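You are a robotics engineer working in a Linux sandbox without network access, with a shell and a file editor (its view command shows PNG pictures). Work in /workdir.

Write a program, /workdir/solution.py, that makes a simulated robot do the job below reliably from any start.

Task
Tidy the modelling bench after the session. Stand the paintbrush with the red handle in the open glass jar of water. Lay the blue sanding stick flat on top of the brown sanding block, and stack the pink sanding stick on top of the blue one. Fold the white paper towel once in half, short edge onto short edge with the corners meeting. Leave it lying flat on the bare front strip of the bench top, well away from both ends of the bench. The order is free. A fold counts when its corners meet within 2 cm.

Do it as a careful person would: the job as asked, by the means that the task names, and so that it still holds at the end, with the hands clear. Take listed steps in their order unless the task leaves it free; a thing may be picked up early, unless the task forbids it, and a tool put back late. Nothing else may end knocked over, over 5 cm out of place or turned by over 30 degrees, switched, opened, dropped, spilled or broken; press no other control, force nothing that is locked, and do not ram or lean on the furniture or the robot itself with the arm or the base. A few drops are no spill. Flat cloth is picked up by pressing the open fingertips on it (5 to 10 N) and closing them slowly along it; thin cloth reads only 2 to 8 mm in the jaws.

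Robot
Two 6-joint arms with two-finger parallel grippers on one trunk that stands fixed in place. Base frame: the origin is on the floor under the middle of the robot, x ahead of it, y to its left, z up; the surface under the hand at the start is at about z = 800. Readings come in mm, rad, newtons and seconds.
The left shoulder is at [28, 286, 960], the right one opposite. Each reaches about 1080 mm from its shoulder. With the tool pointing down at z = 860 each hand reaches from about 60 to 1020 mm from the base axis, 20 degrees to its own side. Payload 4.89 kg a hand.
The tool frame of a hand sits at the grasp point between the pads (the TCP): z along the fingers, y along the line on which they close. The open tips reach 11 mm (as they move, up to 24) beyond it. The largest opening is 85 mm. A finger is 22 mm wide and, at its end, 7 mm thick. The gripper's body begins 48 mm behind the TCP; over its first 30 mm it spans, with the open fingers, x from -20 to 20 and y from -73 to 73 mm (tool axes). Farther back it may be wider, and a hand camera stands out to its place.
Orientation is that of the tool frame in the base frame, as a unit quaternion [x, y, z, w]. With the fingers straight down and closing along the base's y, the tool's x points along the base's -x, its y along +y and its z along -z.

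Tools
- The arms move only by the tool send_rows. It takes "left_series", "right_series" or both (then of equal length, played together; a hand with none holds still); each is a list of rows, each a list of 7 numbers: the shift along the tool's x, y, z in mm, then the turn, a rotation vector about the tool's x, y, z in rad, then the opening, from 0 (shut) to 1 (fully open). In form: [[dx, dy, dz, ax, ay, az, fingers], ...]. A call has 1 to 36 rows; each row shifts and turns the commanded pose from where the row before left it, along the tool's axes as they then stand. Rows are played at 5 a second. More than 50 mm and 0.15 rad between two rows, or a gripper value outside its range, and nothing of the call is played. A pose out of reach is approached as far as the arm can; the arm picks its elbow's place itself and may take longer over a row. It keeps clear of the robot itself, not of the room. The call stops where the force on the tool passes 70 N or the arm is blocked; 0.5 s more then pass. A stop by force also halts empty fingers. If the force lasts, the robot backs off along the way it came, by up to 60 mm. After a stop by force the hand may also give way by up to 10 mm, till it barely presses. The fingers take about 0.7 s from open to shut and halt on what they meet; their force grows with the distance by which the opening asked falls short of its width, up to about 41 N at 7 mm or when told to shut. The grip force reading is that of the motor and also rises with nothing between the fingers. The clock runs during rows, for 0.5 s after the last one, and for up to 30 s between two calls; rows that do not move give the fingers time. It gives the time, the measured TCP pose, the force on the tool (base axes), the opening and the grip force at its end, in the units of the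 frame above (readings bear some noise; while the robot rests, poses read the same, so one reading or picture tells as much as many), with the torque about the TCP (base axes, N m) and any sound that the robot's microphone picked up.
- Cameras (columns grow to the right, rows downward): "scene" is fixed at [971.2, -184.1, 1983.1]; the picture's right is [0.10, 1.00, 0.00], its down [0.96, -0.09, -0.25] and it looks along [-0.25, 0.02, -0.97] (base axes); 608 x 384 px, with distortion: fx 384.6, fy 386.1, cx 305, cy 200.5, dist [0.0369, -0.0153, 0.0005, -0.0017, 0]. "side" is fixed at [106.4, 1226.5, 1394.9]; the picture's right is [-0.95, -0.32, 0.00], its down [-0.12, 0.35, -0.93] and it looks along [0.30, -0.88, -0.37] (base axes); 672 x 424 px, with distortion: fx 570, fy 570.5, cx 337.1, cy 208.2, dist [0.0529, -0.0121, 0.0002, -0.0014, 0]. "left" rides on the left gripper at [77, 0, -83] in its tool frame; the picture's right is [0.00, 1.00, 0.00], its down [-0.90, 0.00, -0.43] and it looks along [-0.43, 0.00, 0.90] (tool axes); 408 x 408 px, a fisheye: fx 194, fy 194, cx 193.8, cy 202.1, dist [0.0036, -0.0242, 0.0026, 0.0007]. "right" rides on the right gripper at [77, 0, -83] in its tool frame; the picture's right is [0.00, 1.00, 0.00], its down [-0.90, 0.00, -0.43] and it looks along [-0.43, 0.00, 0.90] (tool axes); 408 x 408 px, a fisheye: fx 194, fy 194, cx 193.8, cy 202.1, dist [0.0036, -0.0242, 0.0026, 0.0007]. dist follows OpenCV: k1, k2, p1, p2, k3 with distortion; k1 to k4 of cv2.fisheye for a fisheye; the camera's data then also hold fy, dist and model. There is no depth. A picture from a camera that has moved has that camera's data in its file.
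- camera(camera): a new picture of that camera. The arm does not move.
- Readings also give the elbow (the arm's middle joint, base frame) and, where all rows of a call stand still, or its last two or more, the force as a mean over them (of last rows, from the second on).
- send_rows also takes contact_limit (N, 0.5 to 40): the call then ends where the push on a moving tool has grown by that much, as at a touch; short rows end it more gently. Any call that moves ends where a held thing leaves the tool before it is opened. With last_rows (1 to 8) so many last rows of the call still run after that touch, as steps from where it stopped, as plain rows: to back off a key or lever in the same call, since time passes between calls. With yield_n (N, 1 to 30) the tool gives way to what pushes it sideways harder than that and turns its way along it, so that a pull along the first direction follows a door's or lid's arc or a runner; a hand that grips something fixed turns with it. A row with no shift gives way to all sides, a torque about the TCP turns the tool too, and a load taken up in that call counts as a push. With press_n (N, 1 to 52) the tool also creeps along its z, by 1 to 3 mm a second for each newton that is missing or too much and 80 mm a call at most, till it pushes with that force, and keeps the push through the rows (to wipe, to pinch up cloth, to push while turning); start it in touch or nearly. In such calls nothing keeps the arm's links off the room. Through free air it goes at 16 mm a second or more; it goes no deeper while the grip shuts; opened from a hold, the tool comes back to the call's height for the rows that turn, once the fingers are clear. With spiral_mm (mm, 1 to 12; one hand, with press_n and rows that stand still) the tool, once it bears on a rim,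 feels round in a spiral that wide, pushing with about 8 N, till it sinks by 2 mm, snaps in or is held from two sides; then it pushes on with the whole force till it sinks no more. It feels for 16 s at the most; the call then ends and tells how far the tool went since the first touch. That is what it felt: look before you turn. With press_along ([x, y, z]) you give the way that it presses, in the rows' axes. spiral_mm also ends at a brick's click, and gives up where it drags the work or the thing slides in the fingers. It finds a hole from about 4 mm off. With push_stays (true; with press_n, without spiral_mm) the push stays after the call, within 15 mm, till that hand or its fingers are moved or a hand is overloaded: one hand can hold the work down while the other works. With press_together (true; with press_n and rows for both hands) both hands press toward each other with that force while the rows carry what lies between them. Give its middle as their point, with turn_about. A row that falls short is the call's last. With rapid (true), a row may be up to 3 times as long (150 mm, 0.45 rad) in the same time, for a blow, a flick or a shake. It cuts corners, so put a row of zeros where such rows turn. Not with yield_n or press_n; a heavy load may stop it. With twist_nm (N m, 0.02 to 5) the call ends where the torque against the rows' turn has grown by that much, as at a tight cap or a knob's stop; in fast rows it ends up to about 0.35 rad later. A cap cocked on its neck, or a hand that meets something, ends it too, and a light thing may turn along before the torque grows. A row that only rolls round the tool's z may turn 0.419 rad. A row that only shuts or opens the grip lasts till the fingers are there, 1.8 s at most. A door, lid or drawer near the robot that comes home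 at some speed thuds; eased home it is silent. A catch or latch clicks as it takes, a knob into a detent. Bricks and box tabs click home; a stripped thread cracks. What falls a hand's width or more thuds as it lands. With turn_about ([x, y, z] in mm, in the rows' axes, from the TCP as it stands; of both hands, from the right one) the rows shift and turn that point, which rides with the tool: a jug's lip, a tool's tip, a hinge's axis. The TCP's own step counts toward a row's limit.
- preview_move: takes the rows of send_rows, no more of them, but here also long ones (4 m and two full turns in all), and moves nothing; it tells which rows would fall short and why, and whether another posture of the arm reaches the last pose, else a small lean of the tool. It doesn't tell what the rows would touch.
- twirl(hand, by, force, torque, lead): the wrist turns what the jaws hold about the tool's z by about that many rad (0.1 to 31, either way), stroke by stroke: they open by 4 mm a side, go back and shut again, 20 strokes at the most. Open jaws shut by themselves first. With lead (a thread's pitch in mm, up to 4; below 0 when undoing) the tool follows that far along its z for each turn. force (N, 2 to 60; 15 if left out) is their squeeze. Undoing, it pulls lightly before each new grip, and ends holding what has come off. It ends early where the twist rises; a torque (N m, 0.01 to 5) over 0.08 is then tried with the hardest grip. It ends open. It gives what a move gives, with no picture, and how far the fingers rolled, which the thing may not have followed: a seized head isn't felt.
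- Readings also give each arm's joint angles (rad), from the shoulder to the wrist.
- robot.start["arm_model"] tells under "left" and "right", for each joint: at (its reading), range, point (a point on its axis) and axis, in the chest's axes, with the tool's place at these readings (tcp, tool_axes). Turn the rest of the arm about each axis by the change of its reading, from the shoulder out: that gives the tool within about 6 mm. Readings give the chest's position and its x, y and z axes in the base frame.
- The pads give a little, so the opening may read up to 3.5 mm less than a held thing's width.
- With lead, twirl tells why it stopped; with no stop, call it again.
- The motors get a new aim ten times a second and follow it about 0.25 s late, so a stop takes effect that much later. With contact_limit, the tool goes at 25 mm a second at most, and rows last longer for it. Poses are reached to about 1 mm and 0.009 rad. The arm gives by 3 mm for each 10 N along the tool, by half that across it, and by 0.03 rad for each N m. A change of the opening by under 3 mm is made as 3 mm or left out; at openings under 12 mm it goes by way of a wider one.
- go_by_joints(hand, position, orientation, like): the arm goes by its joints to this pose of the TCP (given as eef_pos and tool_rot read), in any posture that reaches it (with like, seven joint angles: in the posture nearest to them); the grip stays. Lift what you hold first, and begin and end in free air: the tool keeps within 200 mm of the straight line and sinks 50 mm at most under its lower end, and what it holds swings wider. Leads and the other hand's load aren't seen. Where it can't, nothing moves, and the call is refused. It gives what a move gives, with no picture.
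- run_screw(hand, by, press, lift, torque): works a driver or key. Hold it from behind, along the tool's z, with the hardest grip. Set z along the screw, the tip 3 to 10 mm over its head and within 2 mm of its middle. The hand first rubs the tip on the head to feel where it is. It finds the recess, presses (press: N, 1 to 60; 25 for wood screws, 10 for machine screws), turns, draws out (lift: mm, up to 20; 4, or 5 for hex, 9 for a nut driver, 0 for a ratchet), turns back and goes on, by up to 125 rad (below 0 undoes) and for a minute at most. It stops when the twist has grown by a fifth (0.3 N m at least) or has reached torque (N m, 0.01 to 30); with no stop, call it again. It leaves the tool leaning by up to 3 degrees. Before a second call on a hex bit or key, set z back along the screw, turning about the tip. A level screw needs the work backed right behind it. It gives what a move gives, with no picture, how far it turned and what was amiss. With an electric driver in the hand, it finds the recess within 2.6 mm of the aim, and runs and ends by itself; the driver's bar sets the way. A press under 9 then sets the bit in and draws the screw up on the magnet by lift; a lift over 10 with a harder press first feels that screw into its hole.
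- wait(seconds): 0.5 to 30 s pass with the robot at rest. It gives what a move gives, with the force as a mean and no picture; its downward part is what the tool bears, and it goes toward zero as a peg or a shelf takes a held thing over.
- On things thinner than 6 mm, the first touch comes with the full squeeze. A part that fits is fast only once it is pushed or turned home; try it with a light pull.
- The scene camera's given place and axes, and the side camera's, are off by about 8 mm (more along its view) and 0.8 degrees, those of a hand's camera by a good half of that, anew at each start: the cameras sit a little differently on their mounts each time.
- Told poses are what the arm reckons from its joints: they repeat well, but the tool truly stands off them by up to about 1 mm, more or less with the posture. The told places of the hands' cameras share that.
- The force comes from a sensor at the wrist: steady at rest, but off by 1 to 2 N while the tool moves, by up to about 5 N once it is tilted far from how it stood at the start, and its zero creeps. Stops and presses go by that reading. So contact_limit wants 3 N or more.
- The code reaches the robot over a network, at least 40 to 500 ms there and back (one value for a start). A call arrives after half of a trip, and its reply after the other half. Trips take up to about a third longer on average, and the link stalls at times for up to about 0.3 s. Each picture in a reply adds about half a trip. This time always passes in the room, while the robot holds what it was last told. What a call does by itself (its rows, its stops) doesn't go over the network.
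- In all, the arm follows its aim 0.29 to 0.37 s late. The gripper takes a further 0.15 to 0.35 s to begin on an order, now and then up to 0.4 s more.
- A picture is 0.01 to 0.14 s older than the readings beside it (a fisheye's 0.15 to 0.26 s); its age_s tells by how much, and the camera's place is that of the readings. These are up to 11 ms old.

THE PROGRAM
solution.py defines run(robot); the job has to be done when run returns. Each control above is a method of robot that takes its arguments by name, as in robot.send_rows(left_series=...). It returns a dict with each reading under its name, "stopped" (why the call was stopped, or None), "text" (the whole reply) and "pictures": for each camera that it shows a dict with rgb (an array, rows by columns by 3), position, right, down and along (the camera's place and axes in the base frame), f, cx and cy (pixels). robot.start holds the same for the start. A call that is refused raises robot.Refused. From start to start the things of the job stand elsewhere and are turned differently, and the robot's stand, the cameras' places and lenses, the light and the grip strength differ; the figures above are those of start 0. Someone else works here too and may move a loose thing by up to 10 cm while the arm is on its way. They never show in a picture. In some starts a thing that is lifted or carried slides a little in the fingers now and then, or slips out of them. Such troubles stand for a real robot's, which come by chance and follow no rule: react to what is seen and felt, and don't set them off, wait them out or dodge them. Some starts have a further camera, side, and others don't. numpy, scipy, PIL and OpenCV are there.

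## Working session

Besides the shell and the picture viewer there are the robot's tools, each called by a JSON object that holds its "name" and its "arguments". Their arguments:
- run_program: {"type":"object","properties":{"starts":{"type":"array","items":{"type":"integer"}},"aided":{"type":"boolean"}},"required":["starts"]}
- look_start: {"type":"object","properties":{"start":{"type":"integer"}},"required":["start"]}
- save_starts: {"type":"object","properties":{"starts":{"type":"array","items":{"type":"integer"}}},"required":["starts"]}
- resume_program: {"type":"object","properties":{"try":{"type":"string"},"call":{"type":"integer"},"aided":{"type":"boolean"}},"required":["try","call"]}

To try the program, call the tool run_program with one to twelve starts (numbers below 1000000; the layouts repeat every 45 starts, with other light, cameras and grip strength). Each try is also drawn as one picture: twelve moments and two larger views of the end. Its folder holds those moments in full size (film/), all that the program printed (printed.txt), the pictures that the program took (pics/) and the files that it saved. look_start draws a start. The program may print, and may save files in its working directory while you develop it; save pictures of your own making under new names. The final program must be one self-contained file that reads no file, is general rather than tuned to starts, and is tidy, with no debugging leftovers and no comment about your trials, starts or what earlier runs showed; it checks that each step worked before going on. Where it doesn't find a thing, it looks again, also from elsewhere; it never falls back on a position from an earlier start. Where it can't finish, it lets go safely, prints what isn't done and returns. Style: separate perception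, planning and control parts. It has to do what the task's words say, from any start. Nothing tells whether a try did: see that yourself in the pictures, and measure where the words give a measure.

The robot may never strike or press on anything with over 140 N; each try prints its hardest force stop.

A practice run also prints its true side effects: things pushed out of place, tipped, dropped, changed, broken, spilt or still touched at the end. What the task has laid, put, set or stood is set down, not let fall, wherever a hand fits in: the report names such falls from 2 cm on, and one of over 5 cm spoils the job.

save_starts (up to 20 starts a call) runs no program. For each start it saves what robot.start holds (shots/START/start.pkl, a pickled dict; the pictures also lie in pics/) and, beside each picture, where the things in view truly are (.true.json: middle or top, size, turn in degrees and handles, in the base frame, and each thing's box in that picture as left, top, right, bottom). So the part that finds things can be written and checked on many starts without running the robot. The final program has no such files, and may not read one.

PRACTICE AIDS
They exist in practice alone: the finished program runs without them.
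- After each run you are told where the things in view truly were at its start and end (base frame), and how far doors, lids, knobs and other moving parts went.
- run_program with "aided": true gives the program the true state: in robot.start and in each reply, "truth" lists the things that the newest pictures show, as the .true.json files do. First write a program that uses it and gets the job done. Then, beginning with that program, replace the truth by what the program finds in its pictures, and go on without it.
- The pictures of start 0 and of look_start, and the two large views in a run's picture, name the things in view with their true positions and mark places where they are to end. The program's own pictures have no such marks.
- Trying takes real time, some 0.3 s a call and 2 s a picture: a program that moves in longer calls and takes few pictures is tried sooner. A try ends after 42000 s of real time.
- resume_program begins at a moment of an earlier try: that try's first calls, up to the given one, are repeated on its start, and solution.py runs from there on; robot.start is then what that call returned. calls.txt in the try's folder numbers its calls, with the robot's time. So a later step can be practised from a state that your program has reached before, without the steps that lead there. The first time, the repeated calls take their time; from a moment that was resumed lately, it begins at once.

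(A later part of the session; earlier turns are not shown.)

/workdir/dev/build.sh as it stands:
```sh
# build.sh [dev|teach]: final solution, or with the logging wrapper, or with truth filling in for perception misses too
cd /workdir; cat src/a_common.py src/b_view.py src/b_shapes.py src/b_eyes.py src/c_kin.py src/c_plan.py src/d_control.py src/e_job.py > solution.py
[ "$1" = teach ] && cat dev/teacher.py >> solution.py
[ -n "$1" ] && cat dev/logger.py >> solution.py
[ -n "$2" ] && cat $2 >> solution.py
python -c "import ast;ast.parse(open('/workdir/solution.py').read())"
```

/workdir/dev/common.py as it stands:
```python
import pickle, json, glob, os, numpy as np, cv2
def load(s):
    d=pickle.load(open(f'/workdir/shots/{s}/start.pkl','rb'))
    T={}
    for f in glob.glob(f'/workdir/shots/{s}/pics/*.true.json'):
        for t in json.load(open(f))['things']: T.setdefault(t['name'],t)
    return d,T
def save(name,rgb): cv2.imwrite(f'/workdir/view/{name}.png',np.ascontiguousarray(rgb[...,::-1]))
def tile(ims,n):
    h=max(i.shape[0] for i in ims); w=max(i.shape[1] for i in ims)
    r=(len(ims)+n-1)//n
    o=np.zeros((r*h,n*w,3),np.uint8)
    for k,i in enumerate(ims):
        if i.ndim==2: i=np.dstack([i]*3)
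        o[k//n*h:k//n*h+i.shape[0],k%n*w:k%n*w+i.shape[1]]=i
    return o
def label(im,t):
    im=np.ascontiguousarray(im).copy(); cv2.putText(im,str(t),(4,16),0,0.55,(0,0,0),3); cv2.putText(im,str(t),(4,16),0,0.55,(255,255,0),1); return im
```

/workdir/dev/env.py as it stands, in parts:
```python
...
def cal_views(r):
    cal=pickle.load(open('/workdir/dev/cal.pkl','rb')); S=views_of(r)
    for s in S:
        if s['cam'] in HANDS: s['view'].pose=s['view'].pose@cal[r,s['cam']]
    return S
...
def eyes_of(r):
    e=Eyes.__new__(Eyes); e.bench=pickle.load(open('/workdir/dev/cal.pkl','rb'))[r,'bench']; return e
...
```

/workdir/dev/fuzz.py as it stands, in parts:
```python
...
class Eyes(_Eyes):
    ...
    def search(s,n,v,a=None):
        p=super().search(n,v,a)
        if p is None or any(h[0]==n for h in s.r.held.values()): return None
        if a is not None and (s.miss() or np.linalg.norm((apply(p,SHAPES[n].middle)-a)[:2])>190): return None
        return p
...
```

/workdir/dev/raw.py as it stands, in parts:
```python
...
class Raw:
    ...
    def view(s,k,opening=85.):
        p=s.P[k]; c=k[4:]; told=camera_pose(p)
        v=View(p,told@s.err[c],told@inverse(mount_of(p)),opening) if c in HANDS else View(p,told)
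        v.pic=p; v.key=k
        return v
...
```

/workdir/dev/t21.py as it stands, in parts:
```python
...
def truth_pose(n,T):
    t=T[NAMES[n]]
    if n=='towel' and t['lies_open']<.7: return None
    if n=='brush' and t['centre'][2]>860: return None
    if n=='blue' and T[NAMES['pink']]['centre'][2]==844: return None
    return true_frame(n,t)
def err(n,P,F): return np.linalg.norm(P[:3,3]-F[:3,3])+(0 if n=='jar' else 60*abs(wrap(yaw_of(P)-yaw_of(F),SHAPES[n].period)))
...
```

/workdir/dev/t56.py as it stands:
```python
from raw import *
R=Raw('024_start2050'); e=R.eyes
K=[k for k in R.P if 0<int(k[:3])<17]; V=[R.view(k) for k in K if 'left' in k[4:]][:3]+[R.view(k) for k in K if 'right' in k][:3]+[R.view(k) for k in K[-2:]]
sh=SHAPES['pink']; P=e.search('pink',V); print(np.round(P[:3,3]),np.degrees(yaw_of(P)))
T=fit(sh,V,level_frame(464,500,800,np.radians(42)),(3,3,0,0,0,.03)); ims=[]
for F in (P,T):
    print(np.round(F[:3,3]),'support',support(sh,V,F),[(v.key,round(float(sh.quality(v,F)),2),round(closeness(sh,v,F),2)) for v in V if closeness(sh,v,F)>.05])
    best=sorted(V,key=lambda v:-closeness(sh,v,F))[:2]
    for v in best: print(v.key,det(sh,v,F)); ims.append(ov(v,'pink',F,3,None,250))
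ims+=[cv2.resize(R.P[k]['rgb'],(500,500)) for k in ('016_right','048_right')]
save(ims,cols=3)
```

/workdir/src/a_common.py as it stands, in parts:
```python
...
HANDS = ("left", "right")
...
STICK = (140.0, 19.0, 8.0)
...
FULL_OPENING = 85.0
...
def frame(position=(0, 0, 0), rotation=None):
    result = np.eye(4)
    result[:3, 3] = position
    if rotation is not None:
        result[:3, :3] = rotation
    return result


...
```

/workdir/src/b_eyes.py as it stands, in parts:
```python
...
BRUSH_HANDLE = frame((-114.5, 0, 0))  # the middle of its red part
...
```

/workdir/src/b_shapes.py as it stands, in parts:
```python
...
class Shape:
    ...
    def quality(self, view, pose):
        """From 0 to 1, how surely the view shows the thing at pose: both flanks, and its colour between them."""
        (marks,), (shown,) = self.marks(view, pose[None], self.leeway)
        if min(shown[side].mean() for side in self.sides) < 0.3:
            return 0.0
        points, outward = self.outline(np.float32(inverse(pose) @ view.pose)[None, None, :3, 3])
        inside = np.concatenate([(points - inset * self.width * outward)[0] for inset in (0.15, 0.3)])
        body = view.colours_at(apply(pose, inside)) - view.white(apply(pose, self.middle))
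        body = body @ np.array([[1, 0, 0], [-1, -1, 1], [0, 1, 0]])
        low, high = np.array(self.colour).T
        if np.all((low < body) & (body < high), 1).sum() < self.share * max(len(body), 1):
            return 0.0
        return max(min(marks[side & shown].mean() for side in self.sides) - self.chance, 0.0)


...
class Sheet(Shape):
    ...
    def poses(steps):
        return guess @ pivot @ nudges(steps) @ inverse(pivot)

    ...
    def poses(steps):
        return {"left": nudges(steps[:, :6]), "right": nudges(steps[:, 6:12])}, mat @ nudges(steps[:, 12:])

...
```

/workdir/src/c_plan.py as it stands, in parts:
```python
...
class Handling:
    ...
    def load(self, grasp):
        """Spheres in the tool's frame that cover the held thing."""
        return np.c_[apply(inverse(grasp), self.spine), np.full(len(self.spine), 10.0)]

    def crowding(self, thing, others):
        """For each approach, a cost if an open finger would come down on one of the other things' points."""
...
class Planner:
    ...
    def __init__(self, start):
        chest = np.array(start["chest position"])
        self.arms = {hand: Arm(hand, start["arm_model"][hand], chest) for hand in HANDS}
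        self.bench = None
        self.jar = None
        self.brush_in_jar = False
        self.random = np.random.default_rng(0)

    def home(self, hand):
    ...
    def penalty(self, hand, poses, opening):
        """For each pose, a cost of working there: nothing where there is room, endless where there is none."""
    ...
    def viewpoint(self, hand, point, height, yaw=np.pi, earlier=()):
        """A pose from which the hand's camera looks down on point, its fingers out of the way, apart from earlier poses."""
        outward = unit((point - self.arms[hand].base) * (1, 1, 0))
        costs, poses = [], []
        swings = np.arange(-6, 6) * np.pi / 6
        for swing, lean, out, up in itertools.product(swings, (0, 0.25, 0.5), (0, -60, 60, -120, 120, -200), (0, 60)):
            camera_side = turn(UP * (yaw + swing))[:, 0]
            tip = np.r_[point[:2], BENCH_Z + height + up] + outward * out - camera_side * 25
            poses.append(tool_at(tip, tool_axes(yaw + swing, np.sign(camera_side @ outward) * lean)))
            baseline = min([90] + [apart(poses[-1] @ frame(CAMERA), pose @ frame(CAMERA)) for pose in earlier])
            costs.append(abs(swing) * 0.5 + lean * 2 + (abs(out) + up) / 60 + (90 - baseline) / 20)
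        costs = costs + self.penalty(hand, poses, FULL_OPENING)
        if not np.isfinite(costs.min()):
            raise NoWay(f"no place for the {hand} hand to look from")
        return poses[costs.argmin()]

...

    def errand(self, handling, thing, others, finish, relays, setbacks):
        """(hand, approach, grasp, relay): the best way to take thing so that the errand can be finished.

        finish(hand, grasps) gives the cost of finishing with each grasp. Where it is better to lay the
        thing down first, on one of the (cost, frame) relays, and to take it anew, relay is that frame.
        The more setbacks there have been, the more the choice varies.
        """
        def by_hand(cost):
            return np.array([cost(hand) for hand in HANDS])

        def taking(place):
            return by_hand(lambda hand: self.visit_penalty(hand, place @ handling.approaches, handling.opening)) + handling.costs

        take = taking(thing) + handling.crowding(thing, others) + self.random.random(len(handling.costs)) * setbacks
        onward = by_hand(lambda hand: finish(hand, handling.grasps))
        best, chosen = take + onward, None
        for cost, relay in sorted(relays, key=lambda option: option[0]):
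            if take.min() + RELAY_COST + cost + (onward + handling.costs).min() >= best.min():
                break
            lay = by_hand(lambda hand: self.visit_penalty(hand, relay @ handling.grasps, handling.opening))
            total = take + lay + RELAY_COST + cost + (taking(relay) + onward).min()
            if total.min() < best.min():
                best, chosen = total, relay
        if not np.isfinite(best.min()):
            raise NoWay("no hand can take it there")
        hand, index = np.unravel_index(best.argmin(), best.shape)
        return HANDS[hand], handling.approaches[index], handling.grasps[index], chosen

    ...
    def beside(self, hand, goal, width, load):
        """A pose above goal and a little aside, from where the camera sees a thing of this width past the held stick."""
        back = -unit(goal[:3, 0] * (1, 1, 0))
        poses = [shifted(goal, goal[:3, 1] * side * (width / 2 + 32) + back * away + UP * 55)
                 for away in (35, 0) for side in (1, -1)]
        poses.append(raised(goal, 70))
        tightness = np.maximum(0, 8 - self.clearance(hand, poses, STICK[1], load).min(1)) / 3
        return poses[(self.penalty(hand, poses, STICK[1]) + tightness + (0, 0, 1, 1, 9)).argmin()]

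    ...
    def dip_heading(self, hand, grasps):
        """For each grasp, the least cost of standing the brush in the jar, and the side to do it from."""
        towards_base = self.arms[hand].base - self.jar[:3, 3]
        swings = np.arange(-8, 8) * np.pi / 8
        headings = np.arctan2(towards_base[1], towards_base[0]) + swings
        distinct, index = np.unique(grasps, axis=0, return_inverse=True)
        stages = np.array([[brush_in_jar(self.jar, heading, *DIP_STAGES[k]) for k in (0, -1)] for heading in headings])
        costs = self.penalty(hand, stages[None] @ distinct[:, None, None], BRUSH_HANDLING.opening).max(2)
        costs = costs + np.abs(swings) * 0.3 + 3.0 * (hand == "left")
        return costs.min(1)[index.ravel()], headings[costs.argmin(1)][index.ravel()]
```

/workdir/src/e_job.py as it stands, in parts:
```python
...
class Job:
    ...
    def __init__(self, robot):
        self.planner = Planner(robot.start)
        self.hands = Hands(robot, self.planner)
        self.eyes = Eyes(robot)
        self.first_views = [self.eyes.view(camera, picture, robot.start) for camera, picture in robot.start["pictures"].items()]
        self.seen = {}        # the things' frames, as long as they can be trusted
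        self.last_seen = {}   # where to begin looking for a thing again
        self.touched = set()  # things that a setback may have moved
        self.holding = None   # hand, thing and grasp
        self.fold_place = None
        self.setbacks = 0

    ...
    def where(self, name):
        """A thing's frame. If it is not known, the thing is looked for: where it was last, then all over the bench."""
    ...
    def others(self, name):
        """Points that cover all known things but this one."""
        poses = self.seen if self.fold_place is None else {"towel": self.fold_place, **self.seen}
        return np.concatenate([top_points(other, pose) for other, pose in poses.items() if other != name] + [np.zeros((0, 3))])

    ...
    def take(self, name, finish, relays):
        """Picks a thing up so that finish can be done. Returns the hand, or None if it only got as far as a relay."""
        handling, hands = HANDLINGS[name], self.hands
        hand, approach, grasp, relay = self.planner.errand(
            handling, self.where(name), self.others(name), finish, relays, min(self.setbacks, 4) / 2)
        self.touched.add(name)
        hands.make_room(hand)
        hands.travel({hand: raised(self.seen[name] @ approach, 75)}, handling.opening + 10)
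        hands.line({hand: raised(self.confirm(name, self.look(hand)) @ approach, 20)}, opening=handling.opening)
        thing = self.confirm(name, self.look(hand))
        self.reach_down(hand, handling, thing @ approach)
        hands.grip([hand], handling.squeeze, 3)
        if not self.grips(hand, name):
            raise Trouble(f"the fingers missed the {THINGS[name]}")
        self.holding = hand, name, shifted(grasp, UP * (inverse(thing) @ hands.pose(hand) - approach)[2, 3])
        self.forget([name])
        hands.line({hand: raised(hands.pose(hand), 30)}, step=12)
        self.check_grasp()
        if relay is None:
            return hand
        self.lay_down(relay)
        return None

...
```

View /workdir/view/a.png

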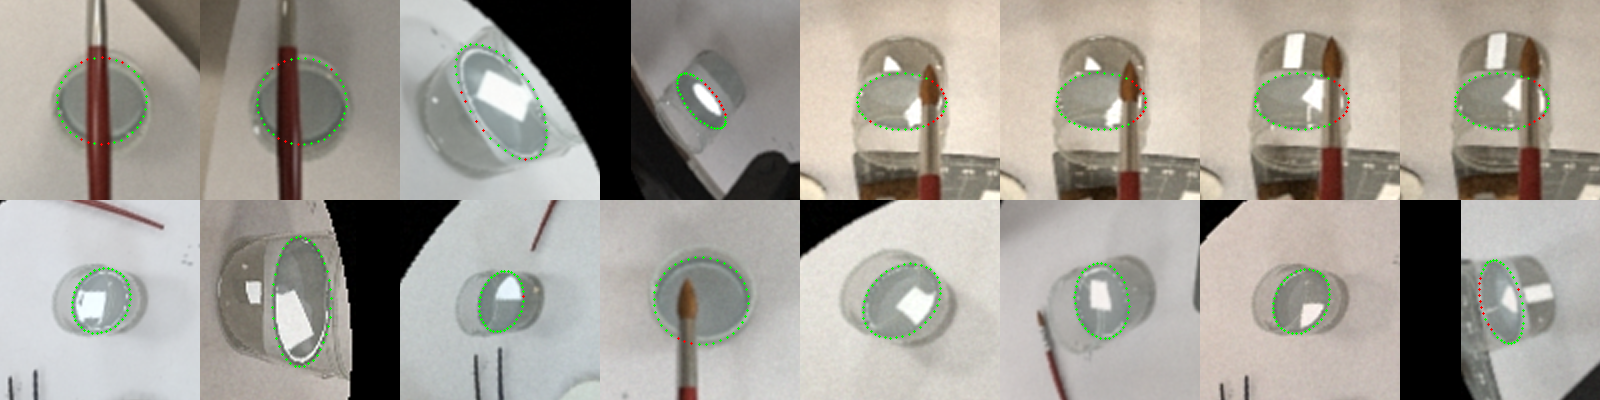

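```bash
cd /workdir; python - <<'E'
def edit(p,*pairs):
    s=open(p).read()
    for a,b in pairs:
        assert s.count(a)==1,(p,a,s.count(a))
        s=s.replace(a,b)
    open(p,'w').write(s)
edit('src/b_shapes.py',('''        low, high = np.array(self.colour).T
''','''        low, high = np.array(self.colour).T
        body = body[body[:, 2] < max(high[2], 0.05)]  # glare tells nothing
'''))
edit('src/c_plan.py',
('''        self.random = np.random.default_rng(0)
''','''        self.variety = 0.0  # grows with each setback, so that the same choices are not made again
        self.random = np.random.default_rng(0)

    def varied(self, costs):
        return costs + self.random.random(np.shape(costs)[-1]) * self.variety
'''),
("        costs = costs + self.penalty(hand, poses, FULL_OPENING)\n","        costs = self.varied(costs + self.penalty(hand, poses, FULL_OPENING))\n"),
("def errand(self, handling, thing, others, finish, relays, setbacks):","def errand(self, handling, thing, others, finish, relays):"),
('''relay is that frame.
        The more setbacks there have been, the more the choice varies.
''','''relay is that frame.
'''),
("take = taking(thing) + handling.crowding(thing, others) + self.random.random(len(handling.costs)) * setbacks","take = self.varied(taking(thing) + handling.crowding(thing, others))"),
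("return poses[(self.penalty(hand, poses, STICK[1]) + tightness + (0, 0, 1, 1, 9)).argmin()]","return poses[self.varied(self.penalty(hand, poses, STICK[1]) + tightness + (0, 0, 1, 1, 9)).argmin()]"),
("        costs = costs + np.abs(swings) * 0.3 + 3.0 * (hand == \"left\")\n","        costs = self.varied(costs + np.abs(swings) * 0.3 + 3.0 * (hand == \"left\"))\n"))
edit('src/e_job.py',
('''        hand, approach, grasp, relay = self.planner.errand(
            handling, self.where(name), self.others(name), finish, relays, min(self.setbacks, 4) / 2)
''','''        hand, approach, grasp, relay = self.planner.errand(handling, self.where(name), self.others(name), finish, relays)
'''),
('''            self.touched = set()
            try:
''','''            self.touched, self.planner.variety = set(), min(self.setbacks, 4) / 2
            try:
'''))
E
sh dev/build.sh; cd dev; grep -n "setbacks\|errand" fake.py fuzz.py x_fault*.py logger.py | head; time python t56.py 2>&1 | grep -v Warn | head -3; sed -n 1,60p fake.py
```

```text
[ 509. -512.  800.] 110.1525642481606
[ 509. -512.  800.] support 0.3964489677902848 [('003_right', 0.47, np.float64(0.45)), ('007_right', 0.0, np.float64(0.23)), ('012_right', 0.43, np.float64(0.43)), ('016_right', 0.0, np.float64(0.76))]
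016_right sides [0.89, 0.01] share [0.31 1.   0.83] all 0.30 med [ 0.07 -0.   -0.27]
# kinematic stand-in for the robot with true places instead of perception: checks the job's plans offline
import sys,time,copy,io,contextlib,traceback
from common import load
exec(''.join(open(f'../src/{f}.py').read() for f in ['a_common','b_view','b_shapes','b_eyes','c_kin','c_plan','d_control','e_job']))
NAMES={'blue':'medium sanding stick','pink':'fine sanding stick','block':'coarse sanding block','towel':'paper towel','brush':'wide brush','jar':'rinse jar'}
def true_frame(name,t):
    if name=='towel':
        c=np.array(t['own_corners']); e=c[1]-c[0]+c[2]-c[3]; m=c.mean(0)
        return level_frame(m[0],m[1],800,np.arctan2(e[1],e[0]))
    f=level_frame(*t['centre'],np.radians(t['yaw']))
    if name=='brush': return f@frame((BRUSH_LENGTH/2,0,0))
    return raised(f,-t['size'][2]/2)
class Eyes:
    def __init__(s,r): s.r=r
    def view(s,*a): return None
    def look(s,c,*a):
        s.r.pics+=1; import types; return types.SimpleNamespace(tool=s.r.P.get(c))
    def rough_bench(s,v): return s.r.B
    def calibrate(s,v,b): s.bench=b
    def track(s,n,v,g): return s.search(n,v) if g is None else min([s.r.F[n],s.r.F[n]@level_frame(0,0,0,np.pi*(n!='brush'))],key=lambda f:abs(wrap(yaw_of(f)-yaw_of(g))))
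    def search(s,n,v,a=None):
        if n=='towel' and s.r.folded: return None
        if n=='blue' and stacked(s.r.F['pink'],s.r.F['blue']): return None
        return s.r.F[n]
    def brush(s,v,a,j): return s.r.F['brush']
    def held(s,n,v,g): return g
    def standing_brush(s,v,j): return s.r.F['brush'] if stands(s.r.F['brush']) else None
    def folded_towel(s,v,g): return g if s.r.folded else None
class Fake:
    class Refused(Exception): pass
    def __init__(s,n):
        d,T=load(n); s.st=dict(d); s.F={k:true_frame(k,T[v]) for k,v in NAMES.items()}; s.B=level_frame(*T['bench front']['top']); s.held={}; s.rows=0; s.pics=0; s.folded=False; s.takes=[]
        s.P={h:tool_pose(d,h) for h in HANDS}; s.start=s.reply()
    def reply(s,stopped=None):
        for h in HANDS:
            s.st[h+'_eef_pos']=s.P[h][:3,3].copy(); s.st[h+'_tool_rot']=Rotation.from_matrix(s.P[h][:3,:3]).as_quat()
        s.st['stopped']=stopped; return dict(s.st)
    def touching(s,h):
        if h not in s.held:
            w=s.st[h+'_grip_width']; return apply(s.P[h],[(x,0,tip_reach(w)) for x in(-11,11)])[:,2].min()<800
        n=s.held[h][0]; f=s.F[n]
        if n=='brush': return f[2,3]<(804 if not stands(f) else 806.5)
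        floor=800
        if apart(f,s.F['block'])<30: floor=832+8*(n=='pink' and apart(f,s.F['blue'])<20)
        return f[2,3]<floor
    def send_rows(s,**kw):
        if 'press_n' in kw:
            s.folded=True
            for h in HANDS: s.st[h+'_grip_width']=max(kw[h+'_series'][-1][6]*85,1.5)
            return s.reply()
        s.rows+=max(len(kw.get(h+'_series',[])) for h in HANDS)+3
        for h in HANDS:
            for r in kw.get(h+'_series',[]):
                assert np.linalg.norm(r[:3])<=50 and np.linalg.norm(r[3:6])<=.15,r
                s.P[h]=s.P[h]@frame(r[:3],turn(r[3:6])); w=r[6]*85
                if h in s.held: s.F[s.held[h][0]]=s.P[h]@s.held[h][1]
                if 'contact_limit' in kw and s.touching(h): return s.reply('as much as was asked')
                if w<18 and h not in s.held and len(kw)==1:
                    for n in LONG_THINGS:
                        if np.linalg.norm(apply(s.F[n],SHAPES[n].middle)-s.P[h][:3,3])<55: s.held[h]=(n,inverse(s.P[h])@s.F[n]); s.takes.append(n[:2]+h[0].upper())
real	0m4.685s
user	0m4.589s
sys	0m0.244s
```

```bash
cd /workdir/dev; sed -i 's/def search(s,n,v,a=None):/def search(s,n,v,a=None,taken=None):/' fake.py; grep -n "def search" fuzz.py x_fault*.py teacher.py
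cat > t64.py <<'E'
# survey search on all kept tries with the present code: errors against the truth where logged
from raw import *
import t21
from multiprocessing import Pool
cal=pickle.load(open('cal.pkl','rb')); rs=[r for r in sorted({k[0] for k in cal}) if glob.glob(f'/workdir/keep/{r}/*.png') or glob.glob(f'/workdir/runs/{r}/pics/*.png')]
def survey(e,V):
    seen={}
    for n in ('brush','jar','towel','block','blue','pink'):
        seen[n]=e.search(n,V,taken=seen['brush']@BRUSH_HANDLE if n=='pink' and seen['brush'] is not None else None)
    return seen
def one(r):
    if r.startswith('024'):
        R=Raw(r); K=[k for k in R.P if not k.startswith('000')][:8]; seen=survey(R.eyes,[R.view(k) for k in K])
        from common import load
        T=load(int(r[9:])%45)[1]
    else:
        S=[s for s in cal_views(r) if s['cam'] in HANDS and s['i']>0]; seen=survey(eyes_of(r),[s['view'] for s in S[:8]]); T=S[7]['truth']
    return r[9:]+':'+','.join('NONE' if P is None else f"{t21.err(n,P,t21.truth_pose(n,T)):.0f}" for n,P in seen.items())
if __name__=='__main__':
    with Pool(2) as p:
        for o in p.imap(one,[os.path.basename(x) for x in sorted(glob.glob('/workdir/keep/024*'))]+rs): print(o,end='  ',flush=True)
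E
OMP_NUM_THREADS=1 OPENBLAS_NUM_THREADS=1 timeout 570 python t64.py 2>&1 | tail
```

```text
fuzz.py:9:    def search(s,n,v,a=None):
teacher.py:24:    def search(s,name,views,*a,**k): return s._judge('search',name,super().search(name,views,*a,**k))
2029:4,1,1,1,1,1  2031:2,2,2,1,1,1  2033:2,0,1,2,1,1  2034:1,1,1,1,2,3  2044:4,1,1,1,1,1  2047:1,1,2,2,5,3  2048:1,1,1,1,1,0  2050:3,1,1,1,2,NONE  2051:2,1,2,2,2,2  2069:3,1,1,2,1,1  0:3,1,1,1,3,3  10:3,1,3,2,2,2  2:4,1,1,2,1,1  28:1,1,1,1,1,1  3:3,2,2,2,3,2  5:2,1,1,1,2,1  1:3,2,2,3,1,1  11:1,1,1,1,1,2  13:2,1,0,1,1,2  14:3,1,1,1,2,2  16:1,2,0,1,2,2  7:3,1,1,1,2,2  1047:2,0,0,1,2,2  1052:2,1,1,1,1,2  1053:1,1,1,2,1,1  1055:1,1,2,2,1,1  1059:2,0,1,1,1,2  1062:2,0,1,2,0,2  1065:2,1,1,1,1,2  1066:1,1,1,1,1,1  1067:2,0,1,1,1,1  1068:3,1,2,1,2,2  1069:1,0,1,0,0,1  1070:2,1,0,3,2,1  1071:1,1,1,2,2,2  1072:2,1,2,1,2,1  1073:3,1,1,1,2,3  1074:3,1,1,2,1,1  1075:1,0,1,1,1,1  1068:3,1,2,1,1,2  1069:1,1,1,1,1,1  1076:2,0,1,2,0,1  1077:2,0,0,1,1,2  1078:2,1,1,1,1,2  
```

```bash
cd /workdir/dev; sed -i 's/def search(s,n,v,a=None):/def search(s,n,v,a=None,taken=None):/' fuzz.py; export OMP_NUM_THREADS=1 OPENBLAS_NUM_THREADS=1; (timeout 560 python fake.py $(seq 0 44) > /tmp/fake.txt 2>&1 &) ; timeout 560 python fuzz.py 11 $(seq 0 3 44) > /tmp/fuzz.txt 2>&1; sleep 5; wc -l /tmp/fake.txt /tmp/fuzz.txt; grep -c tidy /tmp/fake.txt; grep -v tidy /tmp/fake.txt | cut -c1-200| head; cut -c1-220 /tmp/fuzz.txt | tail -20
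```

```text
  33 /tmp/fake.txt
  15 /tmp/fuzz.txt
  48 total
33
11 0 done {'arms': (3, 89), 'room': (12, 137)} move-brush@34 drop-pink@45 drop-brush@125 blue loose | held thing left the tool | pink moved | pink loose | red brush moved | red brush moved | red brush moved | held thing 
11 3 done {'room': (21, 63), 'arms': (3, 53)} move-jar@52 blue loose | jar moved | red brush moved | The bench is tidy.
11 6 done {'room': (21, 70), 'arms': (3, 66)} move-towel@37 pink loose | paper towel moved | held thing left the tool | The bench is tidy.
11 9 done {'arms': (3, 44), 'room': (21, 54)} blue moved | red brush loose | red brush moved | The bench is tidy.
11 12 done {'room': (21, 142), 'arms': (3, 132)} move-pink@34 move-brush@75 pink loose | pink moved | pink loose | pink loose | pink moved | pink loose | pink moved | held thing left the tool | red brush moved | pink mov
11 15 done {'room': (21, 119), 'arms': (3, 115)} blue loose | held thing left the tool | held thing left the tool | pink moved | The bench is tidy.
11 18 done {'room': (21, 81), 'arms': (3, 77)} drop-blue@13 move-brush@20 blue loose | blue loose | red brush moved | The bench is tidy.
11 21 done {'room': (21, 58), 'arms': (3, 54)} drop-pink@26 held thing left the tool | red brush loose | red brush loose | red brush moved | The bench is tidy.
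11 24 done {'room': (21, 92), 'arms': (3, 82)} blue moved | blue loose | blue moved | pink moved | red brush moved | The bench is tidy.
11 27 done {'room': (15, 217), 'arms': (3, 141)} move-block@46 sanding block moved | held thing left the tool | blue moved | sanding block moved | held thing left the tool | blue moved | held thing left the tool | blue m
11 30 done {'room': (21, 74), 'arms': (-1, 43)} move-block@23 move-pink@25 blue loose | pink moved | The bench is tidy.
11 33 done {'room': (21, 60), 'arms': (3, 50)} pink loose | The bench is tidy.
11 36 done {'arms': (3, 34), 'room': (21, 49)} move-brush@32 paper towel moved | red brush moved | jar moved | The bench is tidy.
11 39 done {'room': (-11, 127), 'arms': (3, 53)} move-jar@53 move-jar@82 paper towel moved | jar moved | held thing left the tool | red brush loose | jar moved | The bench is tidy.
11 42 done {'room': (16, 77), 'arms': (3, 46)} move-blue@6 move-brush@68 blue moved | blue moved | paper towel moved | red brush moved | red brush loose | red brush loose | red brush loose | The bench is tidy.
```

```bash
cd /workdir; sh dev/build.sh; cp solution.py versions/v2.py
```

```text
(no output)
```

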